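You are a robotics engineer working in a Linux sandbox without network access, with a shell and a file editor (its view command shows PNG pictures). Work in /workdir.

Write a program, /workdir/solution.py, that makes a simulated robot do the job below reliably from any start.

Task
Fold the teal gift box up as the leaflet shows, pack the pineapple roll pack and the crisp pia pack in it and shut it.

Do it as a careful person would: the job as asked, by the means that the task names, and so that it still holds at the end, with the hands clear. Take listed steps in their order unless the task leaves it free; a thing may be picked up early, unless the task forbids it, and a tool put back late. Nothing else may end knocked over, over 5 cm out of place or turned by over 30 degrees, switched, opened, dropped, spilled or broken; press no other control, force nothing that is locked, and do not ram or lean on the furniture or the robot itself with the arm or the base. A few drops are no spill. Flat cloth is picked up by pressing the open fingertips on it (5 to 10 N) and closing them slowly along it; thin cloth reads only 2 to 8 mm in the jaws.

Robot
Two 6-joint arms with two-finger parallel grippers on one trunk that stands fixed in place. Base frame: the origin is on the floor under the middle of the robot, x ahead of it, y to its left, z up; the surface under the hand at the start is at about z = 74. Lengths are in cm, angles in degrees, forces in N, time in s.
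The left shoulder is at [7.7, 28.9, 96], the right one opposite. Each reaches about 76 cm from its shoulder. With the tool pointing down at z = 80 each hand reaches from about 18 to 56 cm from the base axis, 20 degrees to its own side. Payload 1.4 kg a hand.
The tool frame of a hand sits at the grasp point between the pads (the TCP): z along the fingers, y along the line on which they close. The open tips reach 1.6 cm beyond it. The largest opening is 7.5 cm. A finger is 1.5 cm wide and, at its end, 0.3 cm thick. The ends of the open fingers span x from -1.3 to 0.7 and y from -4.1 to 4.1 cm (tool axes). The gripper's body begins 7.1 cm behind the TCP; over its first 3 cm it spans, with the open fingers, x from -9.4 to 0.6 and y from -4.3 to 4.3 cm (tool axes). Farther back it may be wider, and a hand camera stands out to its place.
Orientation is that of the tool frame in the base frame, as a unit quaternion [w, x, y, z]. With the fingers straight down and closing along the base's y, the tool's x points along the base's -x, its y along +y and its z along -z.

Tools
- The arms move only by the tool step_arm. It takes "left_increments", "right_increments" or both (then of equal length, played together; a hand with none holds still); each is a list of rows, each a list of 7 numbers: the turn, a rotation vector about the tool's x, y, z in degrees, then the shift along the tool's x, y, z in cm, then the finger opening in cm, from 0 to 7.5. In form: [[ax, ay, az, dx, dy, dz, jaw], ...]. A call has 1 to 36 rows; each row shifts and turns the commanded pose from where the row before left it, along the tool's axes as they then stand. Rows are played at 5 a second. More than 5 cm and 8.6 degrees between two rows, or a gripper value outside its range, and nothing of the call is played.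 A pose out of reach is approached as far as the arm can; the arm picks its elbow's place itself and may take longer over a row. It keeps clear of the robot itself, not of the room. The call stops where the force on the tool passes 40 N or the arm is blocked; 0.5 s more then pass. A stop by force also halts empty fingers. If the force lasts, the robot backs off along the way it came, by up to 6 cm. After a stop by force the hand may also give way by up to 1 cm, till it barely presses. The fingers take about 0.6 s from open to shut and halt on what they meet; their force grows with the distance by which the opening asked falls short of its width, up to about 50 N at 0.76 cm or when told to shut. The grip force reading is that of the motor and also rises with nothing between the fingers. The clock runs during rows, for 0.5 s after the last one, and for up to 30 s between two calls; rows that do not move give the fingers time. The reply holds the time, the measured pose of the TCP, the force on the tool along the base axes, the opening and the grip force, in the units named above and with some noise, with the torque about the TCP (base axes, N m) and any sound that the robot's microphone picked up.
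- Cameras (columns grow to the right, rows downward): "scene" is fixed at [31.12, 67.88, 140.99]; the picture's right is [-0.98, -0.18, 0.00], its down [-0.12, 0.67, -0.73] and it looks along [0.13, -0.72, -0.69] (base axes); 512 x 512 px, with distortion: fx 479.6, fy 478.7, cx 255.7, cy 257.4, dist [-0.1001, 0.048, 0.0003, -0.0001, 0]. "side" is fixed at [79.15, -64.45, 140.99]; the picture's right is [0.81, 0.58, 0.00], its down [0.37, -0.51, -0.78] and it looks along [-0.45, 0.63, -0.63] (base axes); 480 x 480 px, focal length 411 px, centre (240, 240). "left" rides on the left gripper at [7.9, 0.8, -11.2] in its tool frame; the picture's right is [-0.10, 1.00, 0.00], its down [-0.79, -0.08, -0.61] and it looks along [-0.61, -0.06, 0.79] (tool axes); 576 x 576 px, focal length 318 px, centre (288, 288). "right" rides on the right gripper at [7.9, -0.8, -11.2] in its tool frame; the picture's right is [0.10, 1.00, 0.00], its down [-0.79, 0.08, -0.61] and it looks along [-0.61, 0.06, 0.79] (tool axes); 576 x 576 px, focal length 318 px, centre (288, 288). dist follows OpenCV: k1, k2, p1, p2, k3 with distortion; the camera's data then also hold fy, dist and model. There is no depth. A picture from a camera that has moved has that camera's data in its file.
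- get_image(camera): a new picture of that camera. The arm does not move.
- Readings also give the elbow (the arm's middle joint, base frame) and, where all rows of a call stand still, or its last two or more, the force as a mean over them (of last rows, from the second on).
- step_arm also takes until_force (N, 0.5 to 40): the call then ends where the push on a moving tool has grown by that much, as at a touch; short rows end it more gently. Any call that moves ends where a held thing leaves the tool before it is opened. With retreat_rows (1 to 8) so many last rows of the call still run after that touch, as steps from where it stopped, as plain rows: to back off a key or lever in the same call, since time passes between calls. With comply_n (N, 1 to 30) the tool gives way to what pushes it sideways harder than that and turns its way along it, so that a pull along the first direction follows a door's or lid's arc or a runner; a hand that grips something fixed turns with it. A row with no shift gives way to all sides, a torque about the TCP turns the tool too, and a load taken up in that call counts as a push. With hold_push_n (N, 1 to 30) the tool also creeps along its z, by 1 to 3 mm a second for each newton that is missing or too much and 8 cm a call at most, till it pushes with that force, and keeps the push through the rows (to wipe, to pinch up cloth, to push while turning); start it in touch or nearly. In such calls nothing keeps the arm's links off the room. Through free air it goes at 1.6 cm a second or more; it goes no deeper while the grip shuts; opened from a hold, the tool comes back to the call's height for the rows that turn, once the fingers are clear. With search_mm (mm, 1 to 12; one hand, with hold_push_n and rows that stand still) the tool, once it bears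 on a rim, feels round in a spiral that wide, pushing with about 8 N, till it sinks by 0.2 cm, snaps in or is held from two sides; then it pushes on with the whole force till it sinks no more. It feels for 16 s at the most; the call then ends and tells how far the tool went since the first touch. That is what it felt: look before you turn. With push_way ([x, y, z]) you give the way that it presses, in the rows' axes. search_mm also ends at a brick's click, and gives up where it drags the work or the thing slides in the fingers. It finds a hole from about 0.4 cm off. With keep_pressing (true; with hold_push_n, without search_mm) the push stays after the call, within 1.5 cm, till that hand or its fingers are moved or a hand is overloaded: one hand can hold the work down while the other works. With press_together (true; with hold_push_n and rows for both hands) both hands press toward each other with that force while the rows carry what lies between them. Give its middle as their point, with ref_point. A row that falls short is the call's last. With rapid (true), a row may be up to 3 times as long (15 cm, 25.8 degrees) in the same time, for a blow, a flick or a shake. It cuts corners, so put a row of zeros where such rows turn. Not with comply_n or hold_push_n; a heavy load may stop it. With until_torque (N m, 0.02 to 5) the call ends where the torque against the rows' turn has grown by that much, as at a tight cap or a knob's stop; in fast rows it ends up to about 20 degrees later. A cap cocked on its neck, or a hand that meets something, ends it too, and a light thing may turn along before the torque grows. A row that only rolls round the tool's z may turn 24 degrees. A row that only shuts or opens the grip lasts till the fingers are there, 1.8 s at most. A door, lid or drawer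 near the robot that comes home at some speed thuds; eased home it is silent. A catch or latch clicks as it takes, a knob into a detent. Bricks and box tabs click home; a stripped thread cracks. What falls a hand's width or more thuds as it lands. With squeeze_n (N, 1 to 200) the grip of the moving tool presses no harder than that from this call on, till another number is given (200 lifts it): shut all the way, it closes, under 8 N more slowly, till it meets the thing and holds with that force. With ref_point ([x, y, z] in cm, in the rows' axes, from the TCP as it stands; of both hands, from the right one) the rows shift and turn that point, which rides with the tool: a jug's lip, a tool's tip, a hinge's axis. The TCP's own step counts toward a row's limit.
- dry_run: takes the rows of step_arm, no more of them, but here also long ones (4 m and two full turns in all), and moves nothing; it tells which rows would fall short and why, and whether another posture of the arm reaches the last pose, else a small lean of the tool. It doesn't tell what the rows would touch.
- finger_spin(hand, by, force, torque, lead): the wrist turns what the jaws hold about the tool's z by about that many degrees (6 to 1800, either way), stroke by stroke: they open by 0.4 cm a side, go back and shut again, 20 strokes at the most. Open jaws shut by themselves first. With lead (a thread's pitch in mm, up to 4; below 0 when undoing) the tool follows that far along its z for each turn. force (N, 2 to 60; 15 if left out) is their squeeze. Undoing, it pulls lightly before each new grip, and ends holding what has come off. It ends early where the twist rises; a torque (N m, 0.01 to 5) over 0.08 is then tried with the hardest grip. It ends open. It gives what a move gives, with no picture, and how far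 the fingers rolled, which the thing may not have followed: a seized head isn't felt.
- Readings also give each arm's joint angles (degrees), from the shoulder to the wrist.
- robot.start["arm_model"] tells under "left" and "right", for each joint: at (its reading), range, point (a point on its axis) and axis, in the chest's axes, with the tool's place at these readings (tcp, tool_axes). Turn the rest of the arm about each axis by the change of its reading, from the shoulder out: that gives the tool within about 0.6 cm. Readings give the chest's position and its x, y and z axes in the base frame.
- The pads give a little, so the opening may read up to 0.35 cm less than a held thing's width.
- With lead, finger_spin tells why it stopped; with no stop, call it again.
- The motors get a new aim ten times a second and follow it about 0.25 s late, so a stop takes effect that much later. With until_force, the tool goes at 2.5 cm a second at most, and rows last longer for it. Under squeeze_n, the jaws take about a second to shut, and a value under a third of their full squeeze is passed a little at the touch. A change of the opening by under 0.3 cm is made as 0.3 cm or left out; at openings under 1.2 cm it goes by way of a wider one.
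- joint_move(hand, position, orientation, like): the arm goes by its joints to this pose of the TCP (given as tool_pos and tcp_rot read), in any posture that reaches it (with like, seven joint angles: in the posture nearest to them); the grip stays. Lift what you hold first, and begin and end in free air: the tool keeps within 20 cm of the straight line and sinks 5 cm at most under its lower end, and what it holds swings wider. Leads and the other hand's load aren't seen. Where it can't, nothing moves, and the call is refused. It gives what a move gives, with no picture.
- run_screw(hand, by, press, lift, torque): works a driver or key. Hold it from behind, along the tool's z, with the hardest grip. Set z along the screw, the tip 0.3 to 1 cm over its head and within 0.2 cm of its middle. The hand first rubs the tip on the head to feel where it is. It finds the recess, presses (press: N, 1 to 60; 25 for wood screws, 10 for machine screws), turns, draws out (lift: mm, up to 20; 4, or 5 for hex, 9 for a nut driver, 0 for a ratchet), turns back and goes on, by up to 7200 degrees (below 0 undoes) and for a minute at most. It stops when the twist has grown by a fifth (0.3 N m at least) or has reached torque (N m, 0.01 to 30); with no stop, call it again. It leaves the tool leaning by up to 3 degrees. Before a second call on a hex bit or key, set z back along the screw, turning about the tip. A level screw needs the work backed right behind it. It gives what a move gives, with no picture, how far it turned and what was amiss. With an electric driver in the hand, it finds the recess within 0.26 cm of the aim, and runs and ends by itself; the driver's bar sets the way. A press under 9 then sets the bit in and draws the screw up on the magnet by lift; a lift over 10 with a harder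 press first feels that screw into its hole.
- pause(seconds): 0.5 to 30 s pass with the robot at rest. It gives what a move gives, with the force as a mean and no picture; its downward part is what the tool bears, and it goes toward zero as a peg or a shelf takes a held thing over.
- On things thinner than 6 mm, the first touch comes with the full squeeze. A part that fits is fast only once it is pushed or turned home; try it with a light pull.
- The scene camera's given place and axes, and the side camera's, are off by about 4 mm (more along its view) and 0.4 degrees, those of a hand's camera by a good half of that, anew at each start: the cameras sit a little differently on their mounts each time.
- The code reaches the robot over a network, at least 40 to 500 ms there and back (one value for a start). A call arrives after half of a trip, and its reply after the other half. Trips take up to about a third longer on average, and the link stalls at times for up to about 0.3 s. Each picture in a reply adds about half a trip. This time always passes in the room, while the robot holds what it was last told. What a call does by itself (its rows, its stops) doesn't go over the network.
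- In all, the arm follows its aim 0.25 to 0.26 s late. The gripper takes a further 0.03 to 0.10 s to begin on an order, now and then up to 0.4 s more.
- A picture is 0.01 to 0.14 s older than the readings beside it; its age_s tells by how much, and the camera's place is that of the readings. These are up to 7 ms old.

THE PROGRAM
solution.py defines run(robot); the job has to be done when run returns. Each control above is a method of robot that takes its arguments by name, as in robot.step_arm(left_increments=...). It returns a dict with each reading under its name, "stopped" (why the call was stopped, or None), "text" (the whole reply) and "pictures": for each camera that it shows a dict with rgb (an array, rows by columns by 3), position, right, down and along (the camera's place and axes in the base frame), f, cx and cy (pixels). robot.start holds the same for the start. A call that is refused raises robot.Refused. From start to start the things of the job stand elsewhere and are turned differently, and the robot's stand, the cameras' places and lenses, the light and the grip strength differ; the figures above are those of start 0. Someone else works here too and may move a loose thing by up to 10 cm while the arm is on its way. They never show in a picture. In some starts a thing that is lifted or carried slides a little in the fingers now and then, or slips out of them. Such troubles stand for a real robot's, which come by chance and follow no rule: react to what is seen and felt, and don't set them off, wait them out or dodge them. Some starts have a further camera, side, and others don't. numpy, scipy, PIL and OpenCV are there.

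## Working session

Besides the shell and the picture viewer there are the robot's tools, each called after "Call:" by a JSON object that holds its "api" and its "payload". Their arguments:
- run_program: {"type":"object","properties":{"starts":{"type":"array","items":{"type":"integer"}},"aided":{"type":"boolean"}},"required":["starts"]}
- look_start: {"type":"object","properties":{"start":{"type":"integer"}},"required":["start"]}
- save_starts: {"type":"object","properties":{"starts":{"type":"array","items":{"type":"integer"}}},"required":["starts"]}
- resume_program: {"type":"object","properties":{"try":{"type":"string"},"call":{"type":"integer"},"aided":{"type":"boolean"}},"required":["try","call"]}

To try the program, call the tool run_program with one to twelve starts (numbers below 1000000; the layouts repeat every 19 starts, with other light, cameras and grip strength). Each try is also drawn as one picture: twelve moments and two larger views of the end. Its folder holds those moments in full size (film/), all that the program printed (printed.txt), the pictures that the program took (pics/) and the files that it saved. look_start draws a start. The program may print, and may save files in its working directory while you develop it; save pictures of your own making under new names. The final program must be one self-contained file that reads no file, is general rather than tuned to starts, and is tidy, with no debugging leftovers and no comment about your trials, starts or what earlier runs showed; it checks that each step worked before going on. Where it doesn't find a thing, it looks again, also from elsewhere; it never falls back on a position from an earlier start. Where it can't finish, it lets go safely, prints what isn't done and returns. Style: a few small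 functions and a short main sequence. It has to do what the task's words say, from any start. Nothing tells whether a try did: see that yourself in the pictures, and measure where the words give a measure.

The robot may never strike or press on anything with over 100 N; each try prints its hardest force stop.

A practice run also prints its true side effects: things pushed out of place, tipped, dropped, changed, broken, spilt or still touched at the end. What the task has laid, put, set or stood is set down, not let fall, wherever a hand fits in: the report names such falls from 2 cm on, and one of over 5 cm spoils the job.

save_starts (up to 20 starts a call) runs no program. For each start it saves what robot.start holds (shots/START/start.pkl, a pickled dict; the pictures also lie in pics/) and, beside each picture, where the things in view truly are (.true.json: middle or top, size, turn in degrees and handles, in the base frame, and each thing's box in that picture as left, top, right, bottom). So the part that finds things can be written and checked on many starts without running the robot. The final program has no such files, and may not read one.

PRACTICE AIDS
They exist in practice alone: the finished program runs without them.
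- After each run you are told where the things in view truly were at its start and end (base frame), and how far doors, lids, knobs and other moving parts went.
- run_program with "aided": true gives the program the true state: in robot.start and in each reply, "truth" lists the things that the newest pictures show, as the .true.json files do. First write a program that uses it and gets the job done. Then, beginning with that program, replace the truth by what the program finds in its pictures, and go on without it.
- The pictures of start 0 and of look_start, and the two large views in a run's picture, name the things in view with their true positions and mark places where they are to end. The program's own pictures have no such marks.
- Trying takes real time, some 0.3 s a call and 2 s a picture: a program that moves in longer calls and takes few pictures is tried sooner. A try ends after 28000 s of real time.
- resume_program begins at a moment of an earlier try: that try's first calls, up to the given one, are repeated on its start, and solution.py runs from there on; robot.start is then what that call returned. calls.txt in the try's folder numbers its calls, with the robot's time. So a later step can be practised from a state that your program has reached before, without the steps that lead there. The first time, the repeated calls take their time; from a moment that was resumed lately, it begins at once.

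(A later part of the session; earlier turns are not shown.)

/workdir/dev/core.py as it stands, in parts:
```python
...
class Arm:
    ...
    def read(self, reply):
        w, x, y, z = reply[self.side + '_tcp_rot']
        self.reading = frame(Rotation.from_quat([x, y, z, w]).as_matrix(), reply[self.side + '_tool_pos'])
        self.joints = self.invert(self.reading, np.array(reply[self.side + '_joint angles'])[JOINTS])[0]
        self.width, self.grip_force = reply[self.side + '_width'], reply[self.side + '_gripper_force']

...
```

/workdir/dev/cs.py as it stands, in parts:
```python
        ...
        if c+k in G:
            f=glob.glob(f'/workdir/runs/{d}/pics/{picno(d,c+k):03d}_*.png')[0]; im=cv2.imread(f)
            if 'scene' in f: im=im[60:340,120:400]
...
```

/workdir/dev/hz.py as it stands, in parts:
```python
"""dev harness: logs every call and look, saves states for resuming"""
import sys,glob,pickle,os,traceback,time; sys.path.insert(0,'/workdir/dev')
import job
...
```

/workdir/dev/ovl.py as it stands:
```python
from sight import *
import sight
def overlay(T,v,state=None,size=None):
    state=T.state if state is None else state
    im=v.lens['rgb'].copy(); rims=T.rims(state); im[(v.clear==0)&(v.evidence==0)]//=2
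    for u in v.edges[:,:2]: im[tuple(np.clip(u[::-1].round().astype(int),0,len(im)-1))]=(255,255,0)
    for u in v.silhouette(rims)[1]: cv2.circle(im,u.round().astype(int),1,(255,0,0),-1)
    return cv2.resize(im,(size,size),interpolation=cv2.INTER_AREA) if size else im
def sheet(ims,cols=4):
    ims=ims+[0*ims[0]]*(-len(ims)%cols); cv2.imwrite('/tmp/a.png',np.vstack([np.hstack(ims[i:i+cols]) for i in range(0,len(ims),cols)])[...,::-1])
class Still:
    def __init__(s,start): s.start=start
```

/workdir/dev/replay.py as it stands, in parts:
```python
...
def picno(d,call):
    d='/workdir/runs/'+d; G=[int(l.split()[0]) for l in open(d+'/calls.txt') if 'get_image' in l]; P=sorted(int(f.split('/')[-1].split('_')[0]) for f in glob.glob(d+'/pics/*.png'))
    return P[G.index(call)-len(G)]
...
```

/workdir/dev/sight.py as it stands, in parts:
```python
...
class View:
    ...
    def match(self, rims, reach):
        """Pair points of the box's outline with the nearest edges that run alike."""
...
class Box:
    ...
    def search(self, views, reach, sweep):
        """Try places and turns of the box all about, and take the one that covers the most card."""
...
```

View /tmp/a.png

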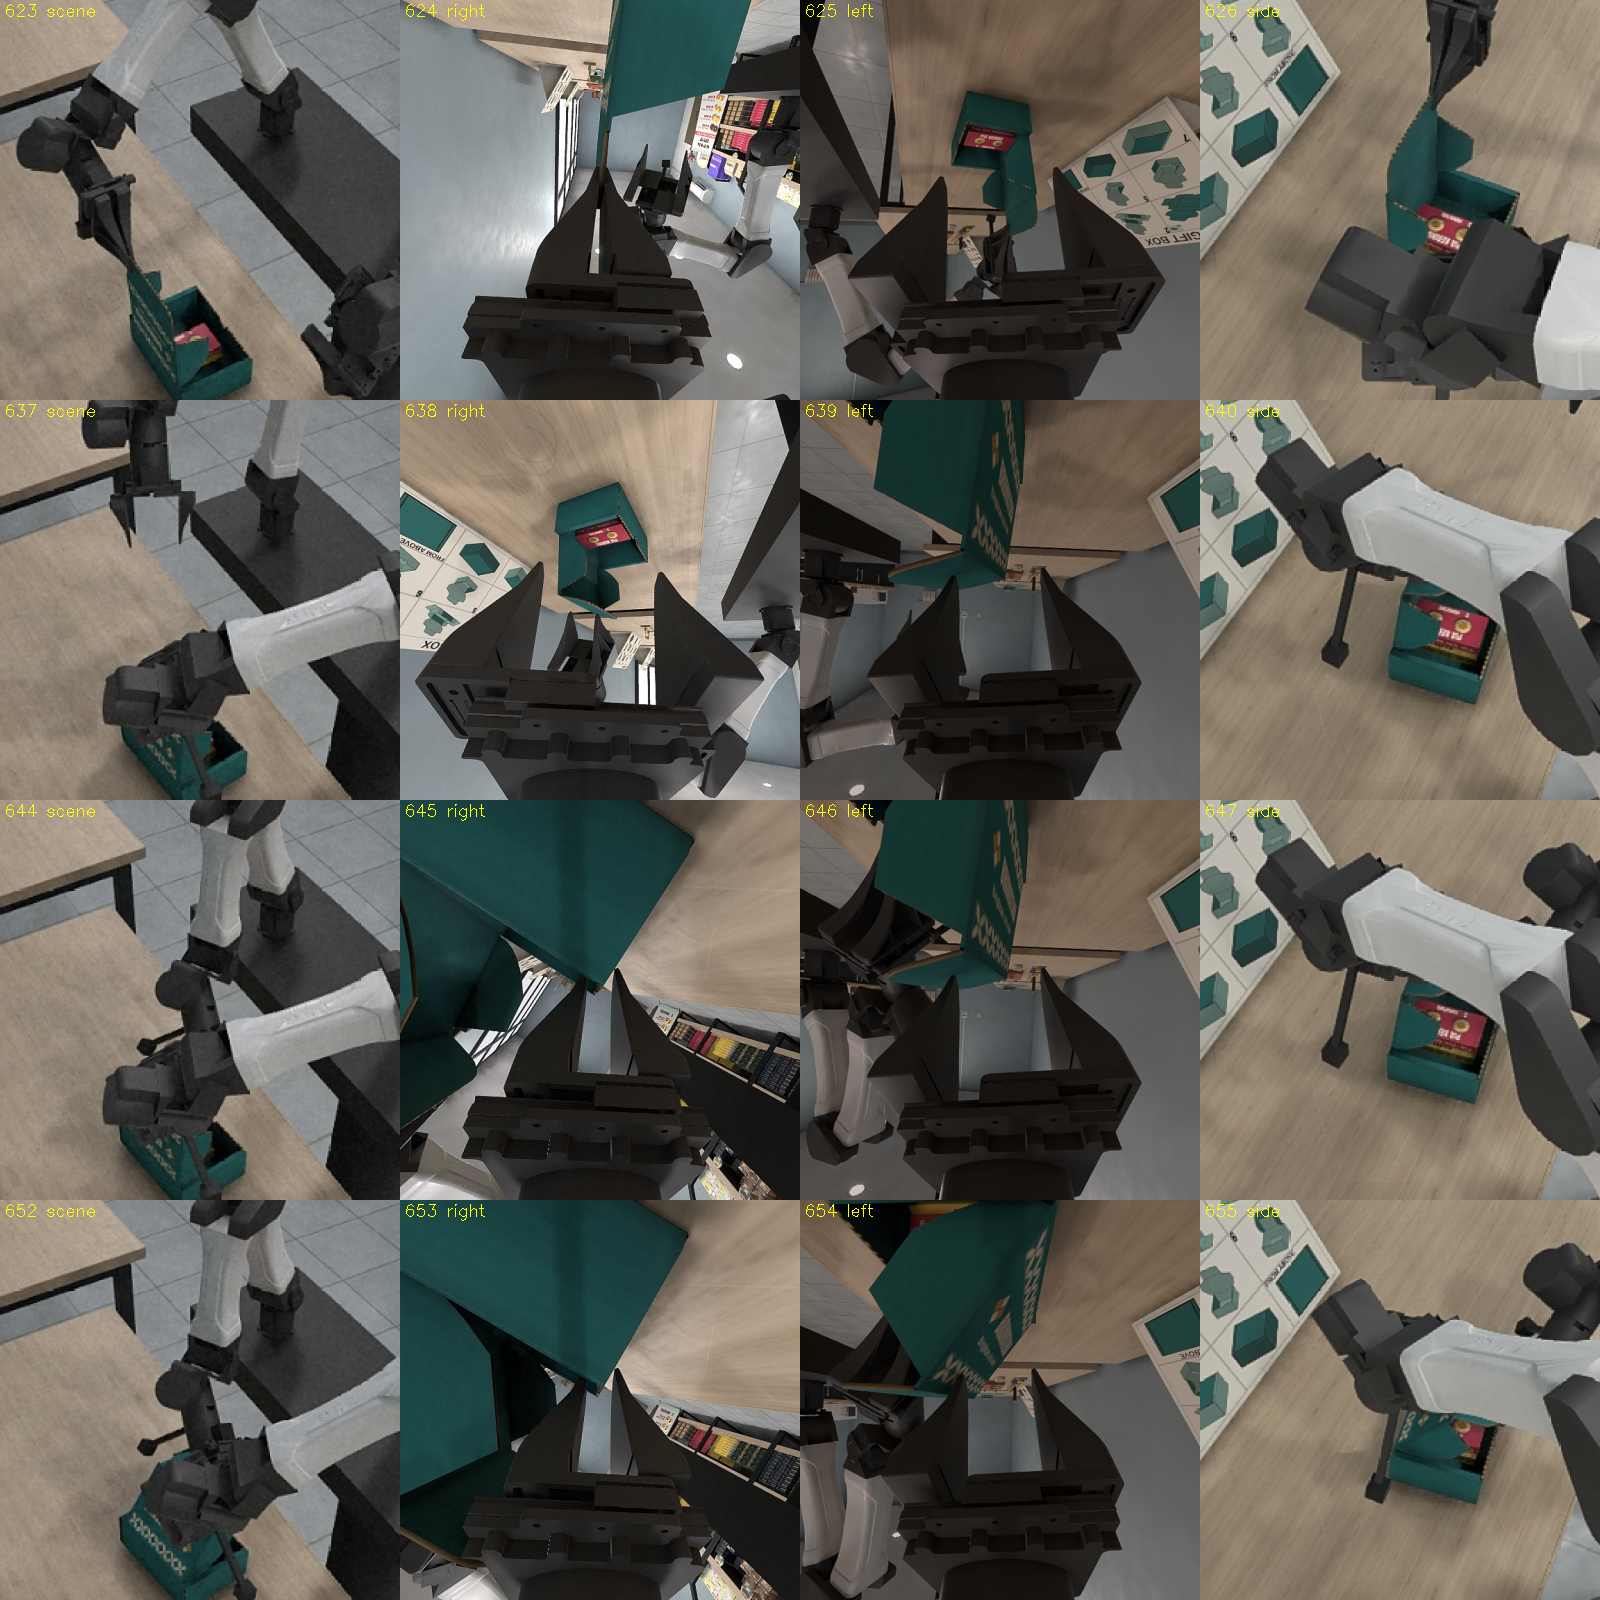

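```bash
cd /workdir && cat > /tmp/c3.py <<'EOF'
import sys; sys.path.insert(0,'/workdir/dev')
from replay import *
d=sys.argv[1]; T=[]
for c in map(int,sys.argv[2:]):
    row=[]
    for k in 1,2,3:
        f=glob.glob(f'/workdir/runs/{d}/pics/{picno(d,c+k):03d}_*.png')[0]; im=cv2.imread(f)
        im=im[110:370,110:370] if 'side' in f else im[:420,78:498]
        im=cv2.resize(im,(260,260),interpolation=cv2.INTER_AREA); cv2.putText(im,f'{c+k} '+f.split('_')[-1][:-4],(4,16),0,.55,(0,255,255),1); row.append(im)
    T.append(np.hstack(row))
n=len(T)//2
cv2.imwrite('/tmp/a.png',np.hstack([np.vstack(T[:n]),np.vstack(T[n:])]))
EOF
dev/py /tmp/c3.py 167_start168 620 635 643 650 657 664 670 677; dev/harness; cat solution.py
```

```text
import sys; sys.path.insert(0,'/workdir/dev')
import hz
from job import *
def run(robot): hz.drive(robot)
import sys; sys.path.insert(0,'/workdir/dev')
import hz
from job import *
def run(robot): hz.drive(robot)
```

View /tmp/a.png

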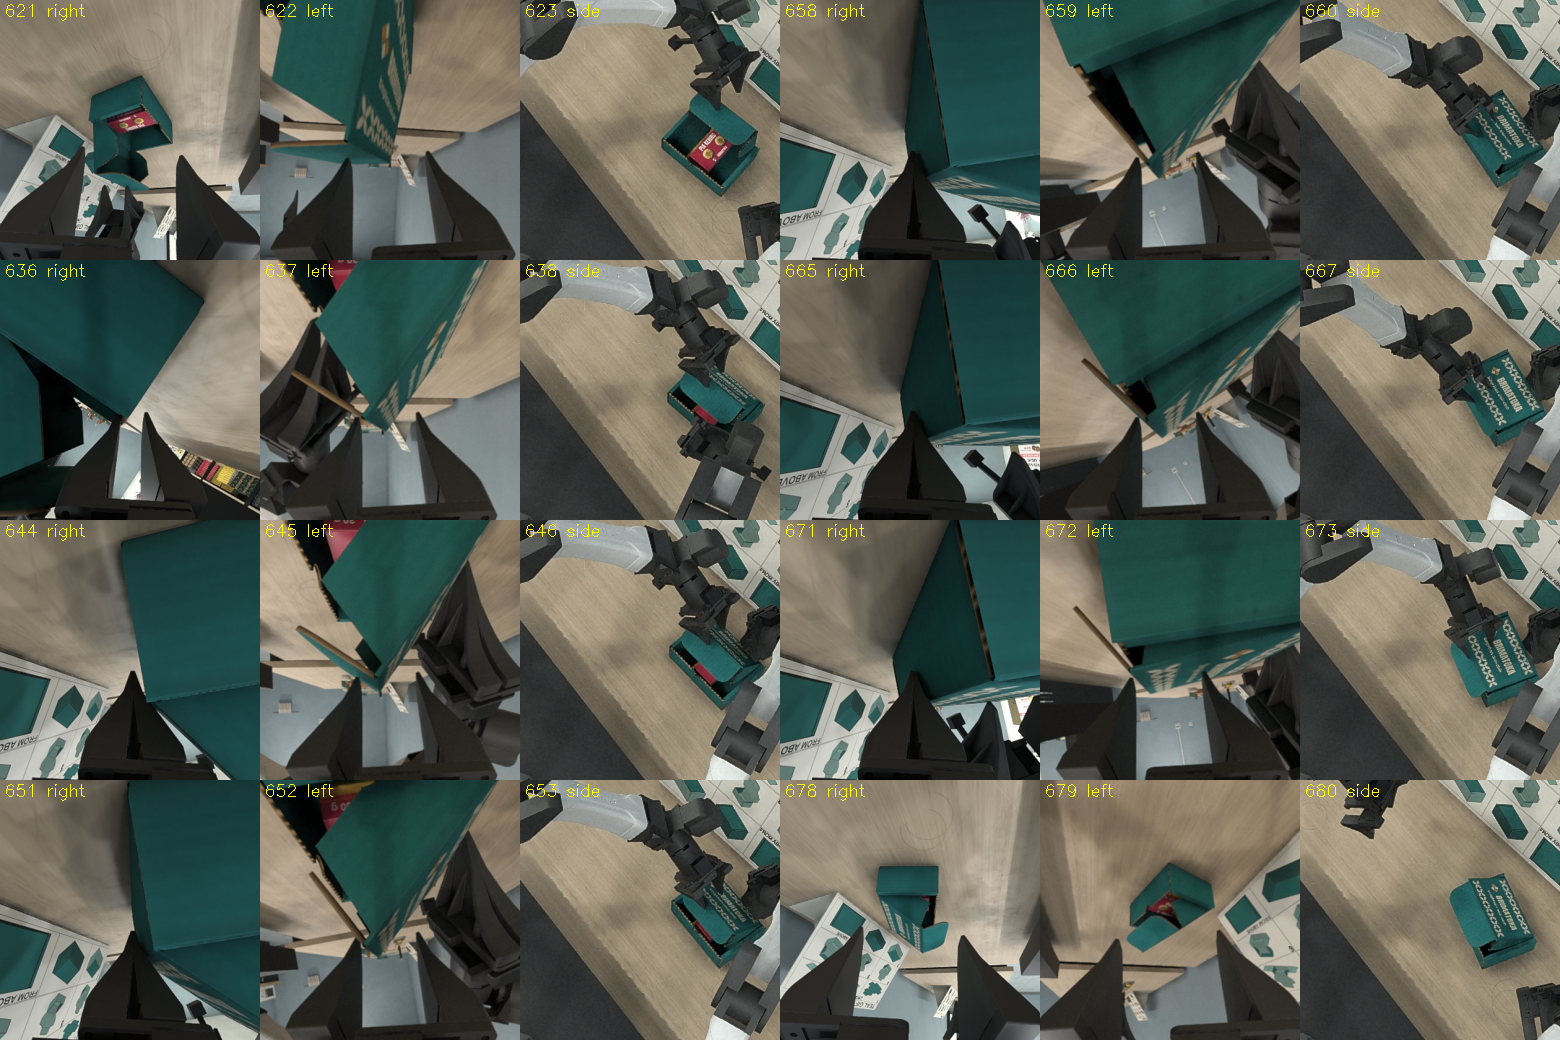

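```bash
cd /workdir && cat > /tmp/g2.py <<'EOF'
import re,glob,numpy as np
for f in sorted(glob.glob('/workdir/runs/1[3-6]*/log.txt')):
    L=open(f).read().split('== close_box')
    if len(L)<2: continue
    out=[];tip=None
    for l in L[1].split('\n'):
        m=re.search(r' L at \[(.*?)\].*? w ([\d.]+)',l)
        if m: tip=np.array(m[1].split(),float); w=float(m[2])
        m=re.match(r'#\d+ \S*?(\w+):\d+ \[(.*?)\]',l)
        if m:
            xy=np.array(m[2].split(),float)
            g=lambda k:(lambda q:int(q[1]) if q else 0)(re.search(k+r'=(-?\d+)',l))
            if m[1] in('guide_tuck','catch_tuck'):
                lid=g('lid'); t=tip-[xy[0]-last[0],0,0]
                c=np.array([5.9-11.4*np.sin(np.radians(lid)),6.1+11.4*np.cos(np.radians(lid))])
                out.append(f"{m[1][0]}{lid}/{g('tk')}")
            last=xy; end=g('lid')
    if out: print(f.split('/')[3],*out,'end',end)
EOF
python3 /tmp/g2.py | grep -v "^1\(57\|59\|6[0-3]\)"
```

```text
Traceback (most recent call last):
  File "/tmp/g2.py", line 14, in <module>
    lid=g('lid'); t=tip-[xy[0]-last[0],0,0]
                               ^^^^
NameError: name 'last' is not defined. Did you mean: 'list'?
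```

```bash
cd /workdir && sed -i 's/; t=tip-.*//' /tmp/g2.py && python3 /tmp/g2.py | grep -v "^1\(57\|59\|6[0-3]\)"
```

```text
134_start36 c0/0 g12/116 g30/116 g52/116 g72/113 end 100
134_start37 c0/0 g13/115 g25/122 g46/113 g65/116 end 107
134_start38 c0/4 g18/104 g27/124 g50/115 g65/116 end 108
134_start39 c0/4 g15/116 g24/119 g50/116 c48/-54 c49/-21 end 22
134_start40 c0/0 g14/114 g26/121 g48/120 g62/116 end 106
134_start42 c0/0 g14/119 g28/115 g48/117 g66/115 end 108
134_start43 c0/4 g16/114 g23/119 g48/113 g64/125 end 110
134_start44 c0/4 g14/111 g26/123 g50/120 g65/115 end 110
134_start45 c0/0 g12/111 g25/119 g46/117 g69/117 end 109
135_start46 g15/109 g28/114 g51/120 g70/117 end 89
135_start47 g17/114 g27/119 g48/119 g66/115 end 109
135_start48 g16/111 g23/126 g51/115 g64/115 end 107
135_start49 g13/113 g26/116 g25/121 g27/124 g51/113 g65/118 end 106
135_start50 g11/115 g30/115 g51/120 g67/116 end 94
135_start51 g14/118 g24/123 g50/121 g66/115 end 107
135_start52 g14/114 g26/119 g51/120 g67/113 end 108
135_start53 g15/113 g24/115 g51/117 g63/116 end 91
135_start54 g16/110 g22/115 g52/127 g63/117 end 109
135_start55 g11/113 g24/122 g48/123 g67/119 end 94
135_start60 g15/113 g23/123 g49/124 g64/116 end 108
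144_start113 g10/117 g19/119 g21/121 g5/123 g15/114 g22/127 g33/125 g30/123 end 17
144_start114 g6/120 g23/114 g53/121 g67/117 end 105
144_start119 g30/119 g49/103 g25/118 g23/117 g35/121 g41/116 end 27
146_start113 g6/119 g21/122 g32/120 g27/115 g27/117 g48/118 g65/114 end 106
147_start119 g28/117 g10/115 g22/117 g31/116 g50/114 g70/115 end 107
148_start113 c6/102 g9/114 g28/116 g47/114 g63/115 end 106
149_start119 c18/83 g26/113 g32/116 g55/120 g71/116 end 106
150_start124 c6/99 g11/121 g27/123 g45/117 g63/115 end 108
150_start125 c4/100 g17/115 g30/116 g49/115 g67/113 end 107
150_start126 c4/101 g9/119 g28/120 g47/123 g63/115 end 105
150_start127 c5/99 g14/121 g27/121 g43/121 g63/116 end 108
150_start128 c6/103 g11/116 g28/118 g49/121 g65/120 end 99
150_start129 c8/96 g14/118 g25/120 g45/118 g65/117 end 107
150_start130 c10/92 g23/109 g31/114 g49/115 g68/117 end 112
150_start131 c9/95 g16/123 g26/120 g45/120 g66/115 end 104
150_start132 c11/96 g15/111 g23/117 g44/120 g61/115 end 106
150_start133 c6/101 g23/119 g27/116 g46/113 g63/114 end 105
150_start135 c5/100 g13/117 g28/120 g48/117 g66/117 end 110
156_start136 c6/98 g13/116 g26/121 g47/117 g65/118 end 111
156_start142 c7/103 g12/113 g28/118 g48/114 g66/112 end 110
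156_start145 c8/95 g14/120 g28/122 g45/119 g64/112 end 104
156_start146 c7/102 g14/124 g25/124 g45/120 g63/116 end 109
158_start146 c6/100 g12/124 g26/120 g46/119 g64/114 end 107
164_start146 c8/86 g14/124 g27/123 g46/119 g65/116 end 108
```

```bash
cd /workdir && sed -n '/^class Box/,/def look/p' dev/sight.py | grep -v '^\s*$' | head -150
```

```text
class Box:
    """What is known of the box's place and creases and of the cameras' errors: a mean and its covariance."""
    ARM_ERROR = [1, .5, .6, 4, 2, 2.5, 1.8, .5, .4] + 3 * [.13] + 3 * [.22]
    STAND_ERROR = 3 * [.5] + 3 * [.45] + 3 * [0] + 3 * [.04] + 3 * [.03]
    def __init__(self, robot, hands):
        self.robot, self.hands = robot, {hand.side: hand for hand in hands}
        self.cameras = list(robot.start['pictures'])
        self.mounts = {side: np.linalg.inv(hand.reading) @ View(side, robot.start['pictures'][side]).given for side, hand in self.hands.items()}
        self.given_mounts = dict(self.mounts)
        self.names = ['x', 'y', 'yaw', *FOLDS, *[(camera, i) for camera in self.cameras for i in range(15)]]
        self.prior = np.hstack([np.zeros(3 + len(FOLDS))] + [self.ARM_ERROR if camera in self.hands else self.STAND_ERROR for camera in self.cameras])
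        self.state, self.covariance = np.zeros(len(self.names)), np.diag(self.prior ** 2)
        self.views, self.fixed, self.filled = [], set(), False
    def __getitem__(self, name):
        return self.state[self.names.index(name)]
    def spread(self, name):
        i = self.names.index(name)
        return np.sqrt(self.covariance[i, i])
    def doubt(self, name, spread, expected=None):
        """Forget what was seen of a number, which is now thought to be about as expected."""
        i = self.names.index(name)
        self.covariance[i] = self.covariance[:, i] = 0
        self.covariance[i, i] = spread ** 2
        self.state[i] = self.state[i] if expected is None else expected
    def fix(self, folds):
        """These creases are locked from now on."""
        self.fixed |= set(folds)
        for name, angle in folds.items():
            self.doubt(name, 0, angle)
    @property
    def pose(self):
        return place(*self.state[:3])
    @property
    def folds(self):
        return dict(zip(FOLDS, self.state[3:]))
    def height(self, name):
        """How high the middle of a panel stands over the table."""
        return apply(panel_pose(name, self.folds), (*np.mean(PANELS[name][3], 0), CARD / 2))[2]
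    def holds(self, pose):
        """Whether a place lies over the box's base."""
        return (np.abs(np.linalg.inv(self.pose) @ pose)[:2, 3] < (6, 8)).all()
    def rims(self, state):
        return box_rims(place(*state[:3]), dict(zip(FOLDS, state[3:])))
    def camera_pose(self, view, state):
        error, slop = np.split(state[self.names.index((view.camera, 0)):][:15], [9])
        if view.camera in self.hands:
            return self.hands[view.camera].true_pose(view.joints, error) @ self.mounts[view.camera] @ twist(slop)
        return view.given @ twist(error) @ twist(slop)
    def view(self, camera, picture=None):
        view = View(camera, picture or self.robot.get_image(camera=camera)['pictures'][camera])
        if camera in self.hands:
            hand = self.hands[camera]
            view.joints = hand.invert(view.given @ np.linalg.inv(self.given_mounts[camera]), hand.joints)[0]
        strain = 4 if camera in self.hands and self.hands[camera].push.any() else 1
        for i in range(9, 15):
            self.doubt((camera, i), strain * self.prior[self.names.index((camera, i))], 0)
        view.pose = self.camera_pose(view, self.state)
        contents = [apply(self.pose, (0, 0, 2))] if self.filled else []
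        view.sort_pixels(np.vstack([hand.links() for side, hand in self.hands.items() if side != camera] + contents))
        return view
    def search(self, views, reach, sweep):
        """Try places and turns of the box all about, and take the one that covers the most card."""
        for view in views:
            view.pose = self.camera_pose(view, self.state)
        inner = box_rims(np.eye(4), self.folds)[0]
        inner = np.vstack([.7 * inner[RIM_PANEL == i] + .3 * inner[RIM_PANEL == i].mean(0) for i in range(len(PANELS))])[::5]
        for step, reach, sweep in (2.5, reach, sweep), (.8, 3, 12):
            shifts = np.mgrid[-reach:reach + .1:step, -reach:reach + .1:step, 0:1].reshape(3, -1).T
            turns, scores = np.arange(-sweep, sweep + 1, 4 * step), []
            for yaw in turns:
                points = apply(place(*self.state[:3] + (0, 0, yaw)), inner) + shifts[:, None]
                scores.append(sum(sample(view.coarse, view.project(points)[0] / SHRINK).sum(1) for view in views))
            best_turn, best_shift = np.unravel_index(np.argmax(scores), np.shape(scores))
            self.state[:3] += (*shifts[best_shift, :2], turns[best_turn])
    def scan(self, views):
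        """A rough fit by area, one doubtful number after the other."""
        spreads = np.sqrt(np.diag(self.covariance))
        doubtful = [i for i in np.argsort(-spreads) if i < 3 + len(FOLDS) and spreads[i] > (.5 if i < 2 else 2 if i == 2 else 5)]
        def merit(state):
            rims = self.rims(state)
            return sum(view.covered(rims).sum() for view in views) - (((state - self.state)[doubtful] / spreads[doubtful]) ** 2).sum() / 2
        state = self.state.copy()
        for steps in np.linspace(-3, 3, 9), np.linspace(-1.2, 1.2, 7), np.linspace(-.4, .4, 5):
            for i in doubtful:
                state = max(state + np.outer(steps * spreads[i], np.eye(len(state))[i]), key=merit)
        return state
    def offsets(self, views, matches, state):
        """How far each matched point of the outline lies outside its edge, in units of the edge's noise."""
        rims = self.rims(state)
        return np.hstack([((view.faces([part[numbers] for part in rims], self.camera_pose(view, state))[0] - edges) * normals).sum(1) / noise
                          for view, (numbers, edges, normals, noise) in zip(views, matches)])
    def fit(self, views, reaches=(16, 10, 6, 4, 3)):
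        """Weigh the pictures' edges against what was known before."""
        live = np.flatnonzero(np.diag(self.covariance) > 0)
        known, state = np.linalg.inv(self.covariance[np.ix_(live, live)]), self.scan(views)
        for reach in reaches:
            rims = self.rims(state)
            for view in views:
                view.pose = self.camera_pose(view, state)
            matches = [view.match(rims, reach) for view in views]
            offsets = self.offsets(views, matches, state)
            slope = np.array([self.offsets(views, matches, state + .01 * unit) - offsets for unit in np.eye(len(state))[live]]).T / .01
            change = np.zeros(len(live))
            for _ in range(6):
                weighted = slope.T * .25 / (1 + ((offsets + slope @ change) / (reach / 5)) ** 2)
                information = weighted @ slope + known
                change = -np.linalg.solve(information, weighted @ offsets + known @ (state - self.state)[live])
            state[live] += change
        self.state, self.covariance[np.ix_(live, live)] = state, np.linalg.inv(information)
    def cover(self, state):
        rims = self.rims(state)
        return sum(view.covered(rims).sum() for view in self.views)
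    def best_cover(self, **choices):
        """Try all these angles of some creases. Gives the most card that the box covers, and the angles at which it does."""
        trials = [dict(zip(choices, angles)) for angles in product(*choices.values())]
        covers = [self.cover([*self.state[:3], *{**self.folds, **trial}.values()]) for trial in trials]
        return max(covers), trials[np.argmax(covers)]
    def fits(self):
        """Whether the box covers card, and little else, in the last pictures."""
        evidence = np.hstack([view.covered(self.rims(self.state)) for view in self.views])
        return evidence.sum() > max(.7 * np.abs(evidence).sum(), 60)
    def photograph(self, cameras=None):
        self.views = [self.view(camera) for camera in cameras or self.cameras]
    def look(self, expected=None, loose=1., creep=2., reaches=(16, 10, 6, 4, 3), cameras=None):
```

```bash
cd /workdir; wc -l dev/*.py | tail -30; grep -n "^def \|^class " dev/job.py
```

```text
     12 dev/ovl.py
     34 dev/pf.py
     13 dev/pg.py
      4 dev/pics.py
     22 dev/probe.py
     16 dev/r1.py
      7 dev/r2.py
      8 dev/r3.py
     25 dev/rect.py
     20 dev/replay.py
     13 dev/rr.py
      7 dev/see.py
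      9 dev/sh.py
     17 dev/show.py
    376 dev/sight.py
    368 dev/sight_134.py
    208 dev/steps.py
    208 dev/steps_085.py
     14 dev/strip.py
      3 dev/stub.py
     19 dev/t1.py
     11 dev/t2.py
     11 dev/t3.py
     31 dev/t4.py
     29 dev/t5.py
     13 dev/t6.py
     12 dev/t7.py
     29 dev/t8.py
     61 dev/vis0.py
  23906 total
27:def sided(hand, point, heading, pitch, lean=0, aside=0.):
32:def pinch(hand, x, y, slant, off=0.):
39:def crease(length, angle):
44:def easiest(hand, options, poses):
54:def rest_pose(hand):
58:def withdraw(*hands):
66:def clamp(hand, panel, squeeze):
72:def back_off(hand):
83:def insist(box, task, done, action, *hands, tries=4):
99:def survey(box, *hands):
120:def seek_pack(box, colour):
132:def pack_grip(pack, above, along, pitch, lean):
138:def grip_gently(hand, colour):
148:def take_pack(box, hand, colour, pack, grips):
168:def park_packs(box, left, right):
188:def shift_blank(box, *hands):
219:def pry(box, hand, flap, edge, out, heading, pitch, top, least):
243:def pry_front(box):
253:def set_up(box, left, right):
262:def lift_back(box, hand, helper):
289:def lid_grip(hand, pose, wall, y=5.8, off=0., slant=63):
293:def carry(box, hand, x, within=(1.3, 5)):
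316:def lift_flaps(box, left, right):
329:def twist_wall(box, hand, wall, grip, bend, least, leave):
367:def raise_walls(box, left, right):
375:def lean_lid(box, hand, wall):
381:def hold_lid(box, hand, wall):
391:def let_slip(box, hand):
399:def sweep_ear(box, hand, wall):
415:def nudge_front(box, hand):
427:def fold_ears(box, left, right):
446:def of_side(hand, folds):
450:def side_pose(box, hand, y, z, lean, jaw=0, *_):
456:def press_tabs(box, hand, squeeze, lean):
466:def roll_side(box, hand, helper):
501:def fold_sides(box, left, right):
510:def put_pack(box, colour, level):
542:def fill(box, left, right):
553:def on_tuck(box, grip, lid, tuck):
561:def hold_tuck(box, hand, x, y, slant, jaw):
575:def sweep_wing(box, hand, helper):
597:def fold_wings(box, left, right):
602:def bend_tuck(box, hand, lid):
611:def lid_point(panel, x, lid, tuck=0, off=.1, y=2.):
615:def tucked(box):
619:def front_way(box, hand):
624:def hold_front(box, hand):
635:def back_up(box, hand):
647:def steady(box, hand):
657:def astride(box, lid, tuck, jaw=4.4, off=.1, y=2.):
663:def hand_over(hand, helper):
672:def catch_tuck(box, hand, helper):
692:def guide_tuck(box, hand, helper):
714:def shut_lid(box, hand, helper):
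737:def close_box(box, left, right):
746:def run(robot):
```

```bash
cd /workdir; cat dev/probe.py; cat dev/hz.py; cat dev/harness
```

```text
import hz, job
from job import *
def old(l,h):
    h.move(moved(h.goal, z=.5), jaw=1.6, rest=3)
    h.move(h.goal @ frame(origin=-5 * EZ), step=.7)
    withdraw(h)
V={'old':old,'new':job.hand_over}
def catches(cases):
    def close_box(box,L,R):
        base=L.error.copy(),R.error.copy()
        for v,dl,dr,*more in cases:
            job.hand_over=V[v]
            for H,b,d in (L,base[0],dl),(R,base[1],dr):
                H.error=b-d*np.eye(9)[8]; H.goal=H.true_pose(H.aim)
            box.look(); box.look(box.best_cover(lid=range(0, 97, 6), tuck=range(0, 109, 12))[1]); was=box.state[:3].copy(); box.measure('tuck',most=96); f=box['lid'],box['tuck']
            got=job.catch_tuck(box,L,R)
            print(v,'left',dl,'right',dr,'from',np.round(f),'moved',(box.state[:3]-was).round(1),'lid/tuck',round(box['lid']),round(box['tuck']),'tip',apply(np.linalg.inv(box.pose),L.tip()).round(1))
            if more:
                steady(box,R); L.move(*[astride(box,*s) for s in np.linspace(got,(more[0],117),5)[1:]],jaw=4.4,push=-3*EZ,step=.4); L.settle(.35,2)
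                back_off(L); back_off(R); box.look({'lid':17,'tuck':65})
            else: L.move(moved(L.goal,z=4),moved(L.goal,y=10,z=5),jaw=OPEN,step=1); withdraw(L)
    return [close_box]
"""dev harness: logs every call and look, saves states for resuming"""
import sys,glob,pickle,os,traceback,time; sys.path.insert(0,'/workdir/dev')
import job
from job import *
np.set_printoptions(precision=2,suppress=True,linewidth=220)
SHORT={'front':'F','back':'B','left front ear':'LFe','right front ear':'RFe','left back ear':'LBe','right back ear':'RBe','left outer':'LO','left top':'LT','left inner':'LI','right outer':'RO','right top':'RT','right inner':'RI','lid':'lid','left wing':'LW','right wing':'RW','tuck':'tk'}
def short(n):
    n=n[14:].replace('wall top','top').replace(' wall','').replace('lid wing','wing').replace(' flap',''); return SHORT.get(n)
def caller():
    S=[f for f in traceback.extract_stack() if f.filename.endswith(('job.py','solution.py')) and f.name not in('run','insist','<lambda>','<dictcomp>','<genexpr>')]
    return '>'.join(f.name for f in S[-2:])+(f':{S[-1].lineno}' if S else '')
class Spy:
    def __init__(s,robot): s._r=robot; s.start=robot.start; s.Refused=robot.Refused; s.n=0; s.box=None; s.ang={}; s.shown={}; s.tb=None; s.packs={}; s.out=open('log.txt','a'); s.clock=0; s.take(robot.start)
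    def take(s,r):
        for t in r.get('truth') or []:
            n=t['name']
            if n=='teal gift box': s.tb=np.array([*t['centre'][:2],(t['yaw']+270)%360-180,t['tilt']]); s.fresh=True
            elif 'pack' in n: s.packs[n[:5]]=np.array([*t['centre'],t['yaw'],t['tilt']])
            elif short(n): s.ang[short(n)]=t['now']
    def log(s,*a): print(*a,file=s.out,flush=True)
    def __getattr__(s,n):
        f=getattr(s._r,n)
        def g(**k):
            s.n+=1
            try: r=f(**k)
            except s.Refused as e: s.log(f'! #{s.n} REFUSED {caller()} {str(e)[:300]}'); s.n-=1; raise
            s.take(r); s.clock=r.get('clock',s.clock)
            if n=='step_arm':
                o=[]
                for side,H in s.box.hands.items():
                    H.read(r)
                    if side+'_increments' in k: pickle.dump((s.n,side,caller(),H.aim,H.joints,H.drag,H.trim,H.push,np.array(k[side+'_increments'])),open('kin.pkl','ab'))
                    if side+'_increments' in k: o.append(f"{side[0].upper()} at {apply(np.linalg.inv(s.box.pose),H.tip()).round(1)} err {(H.tip()-apply(H.goal,TIP)).round(1)} w {H.width:.2f}/{r[side+'_gripper_force']:.1f} F {np.round(r[side+'_contact_force'])} gap {gap(H.sent,H.reading)[0]:.1f}")
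                s.log(f'  {s.n} {s.clock} {caller()}',*o,*[l for l in r['text'].split('\n') if l.startswith('heard')])
                if r['stopped'] or 'short' in r['text']: s.log(f'! #{s.n} {caller()}',r['stopped'],[l[:300] for l in r['text'].split('\n') if 'short' in l])
                if DEEP and any(d in caller() for d in DEEP): s.peek()
            return r
        return g
    def peek(s):
        s.ang={}; [s.get_image(camera=c) for c in s.box.cameras]; s.log('      true',s.tb,' '.join(f'{k}={s.ang[k]:.0f}' for k in SHORT.values() if k in s.ang and abs(s.ang[k]-s.shown.get(k,0))>1)); s.shown.update({k:v for k,v in s.ang.items() if abs(v-s.shown.get(k,0))>1})
DEEP=()
def dump(box):
    keep=box.robot,box.views; box.views=[]
    for o in (box,*box.hands.values()): o.robot=None
    b=pickle.dumps(box); box.views=keep[1]
    for o in (box,*box.hands.values()): o.robot=keep[0]
    return b
_look=Box.look
def look(box,*a,**k):
    s=box.robot; s.ang={}; s.fresh=False; pickle.dump((dump(box),a,{n:(list(v) if n=='cameras' else v) for n,v in k.items()}),open(f'pre{s.n+1}.pkl','wb')); n=s.n+1; _look(box,*a,**k)
    ev=np.hstack([v.covered(box.rims(box.state)) for v in box.views]); F=box.folds; o=[]
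    for name,sh in SHORT.items():
        t=s.ang.get(sh)
        if name in box.fixed and abs((t or F[name])-F[name])<4: continue
        if abs(F[name])>3.5 or abs(t or 0)>3.5: o.append(f"{sh}={F[name]:.0f}"+('?' if box.spread(name)>5 else '')+('' if t is None else f'/{t:.0f}' if abs(t-F[name])>2.5 else '.'))
    s.log(f"#{n} {caller()} {box.state[:3].round(1)} d{(box.state[:3]-s.tb[:3]).round(1) if s.fresh else ''}"+(f' tilt {s.tb[3]}' if s.fresh and s.tb[3]>1 else '')+f" q{ev.sum()/(abs(ev).sum()+1e-9):.2f}",*o)
Box.look=look
def wrap(name):
    f=getattr(job,name)
    def g(views,colour,*a,**k):
        p=f(views,colour,*a,**k); s=SPY[0]
        s.log(f'#{s.n} {caller()} {name} {colour}',None if p is None else np.r_[p[:3,3],np.degrees(np.arctan2(p[1,0],p[0,0]))].round(1),'true',s.packs.get('pinea' if colour=='yellow' else 'crisp')); return p
    setattr(job,name,g)
wrap('find_pack'); wrap('fit_pack'); SPY=[None]
def drive(robot,steps=None,parent=None,first=None,deep=(),at=None):
    """parent: run number; resumes at the step named first"""
    global DEEP; DEEP=deep
    s=SPY[0]=Spy(robot); steps=steps or [f for f,_ in job.STEPS]; start=os.getcwd().split('_')[-1]
    if parent:
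        d=f'/workdir/runs/{parent}_{start}/'
        s.n,b=(at-1,pickle.load(open(d+f'pre{at}.pkl','rb'))[0]) if at else pickle.load(open(d+f'at_{first}.pkl','rb')); box=pickle.loads(b)
        for o in (box,*box.hands.values()): o.robot=s
        L,R=box.hands.values(); L.other,R.other=R,L
        for H in L,R: H.__dict__.setdefault('levelled',0.); H.clicks=0; H.astray=False
        box.__dict__.setdefault('fixed',set()); box.__dict__.setdefault('filled',False)
        names=[f.__name__ for f in steps]; steps=steps[names.index(first) if first in names else 0:]
    else: L=Hand(s,'left'); box=Box(s,[L,L.other])
    s.box=box
    for f in steps:
        pickle.dump((s.n,dump(box)),open(f'at_{f.__name__}.pkl','wb')); s.log(f'== {f.__name__} after call {s.n} t={s.clock}')
        try: f(box,*box.hands.values())
        except Trouble as e: print('STOP in',f.__name__,str(e)[:200]); s.log('== STOP',e); return
    pickle.dump((s.n,dump(box)),open('at_end.pkl','wb')); s.log(f'== end after call {s.n} t={s.clock}')
#!/bin/bash
# usage: dev/harness "args to hz.drive after robot"
cat > /workdir/solution.py <<EOT
import sys; sys.path.insert(0,'/workdir/dev')
import hz
from job import *
def run(robot): hz.drive(robot${1:+,$1})
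EOT
cat /workdir/solution.py
```

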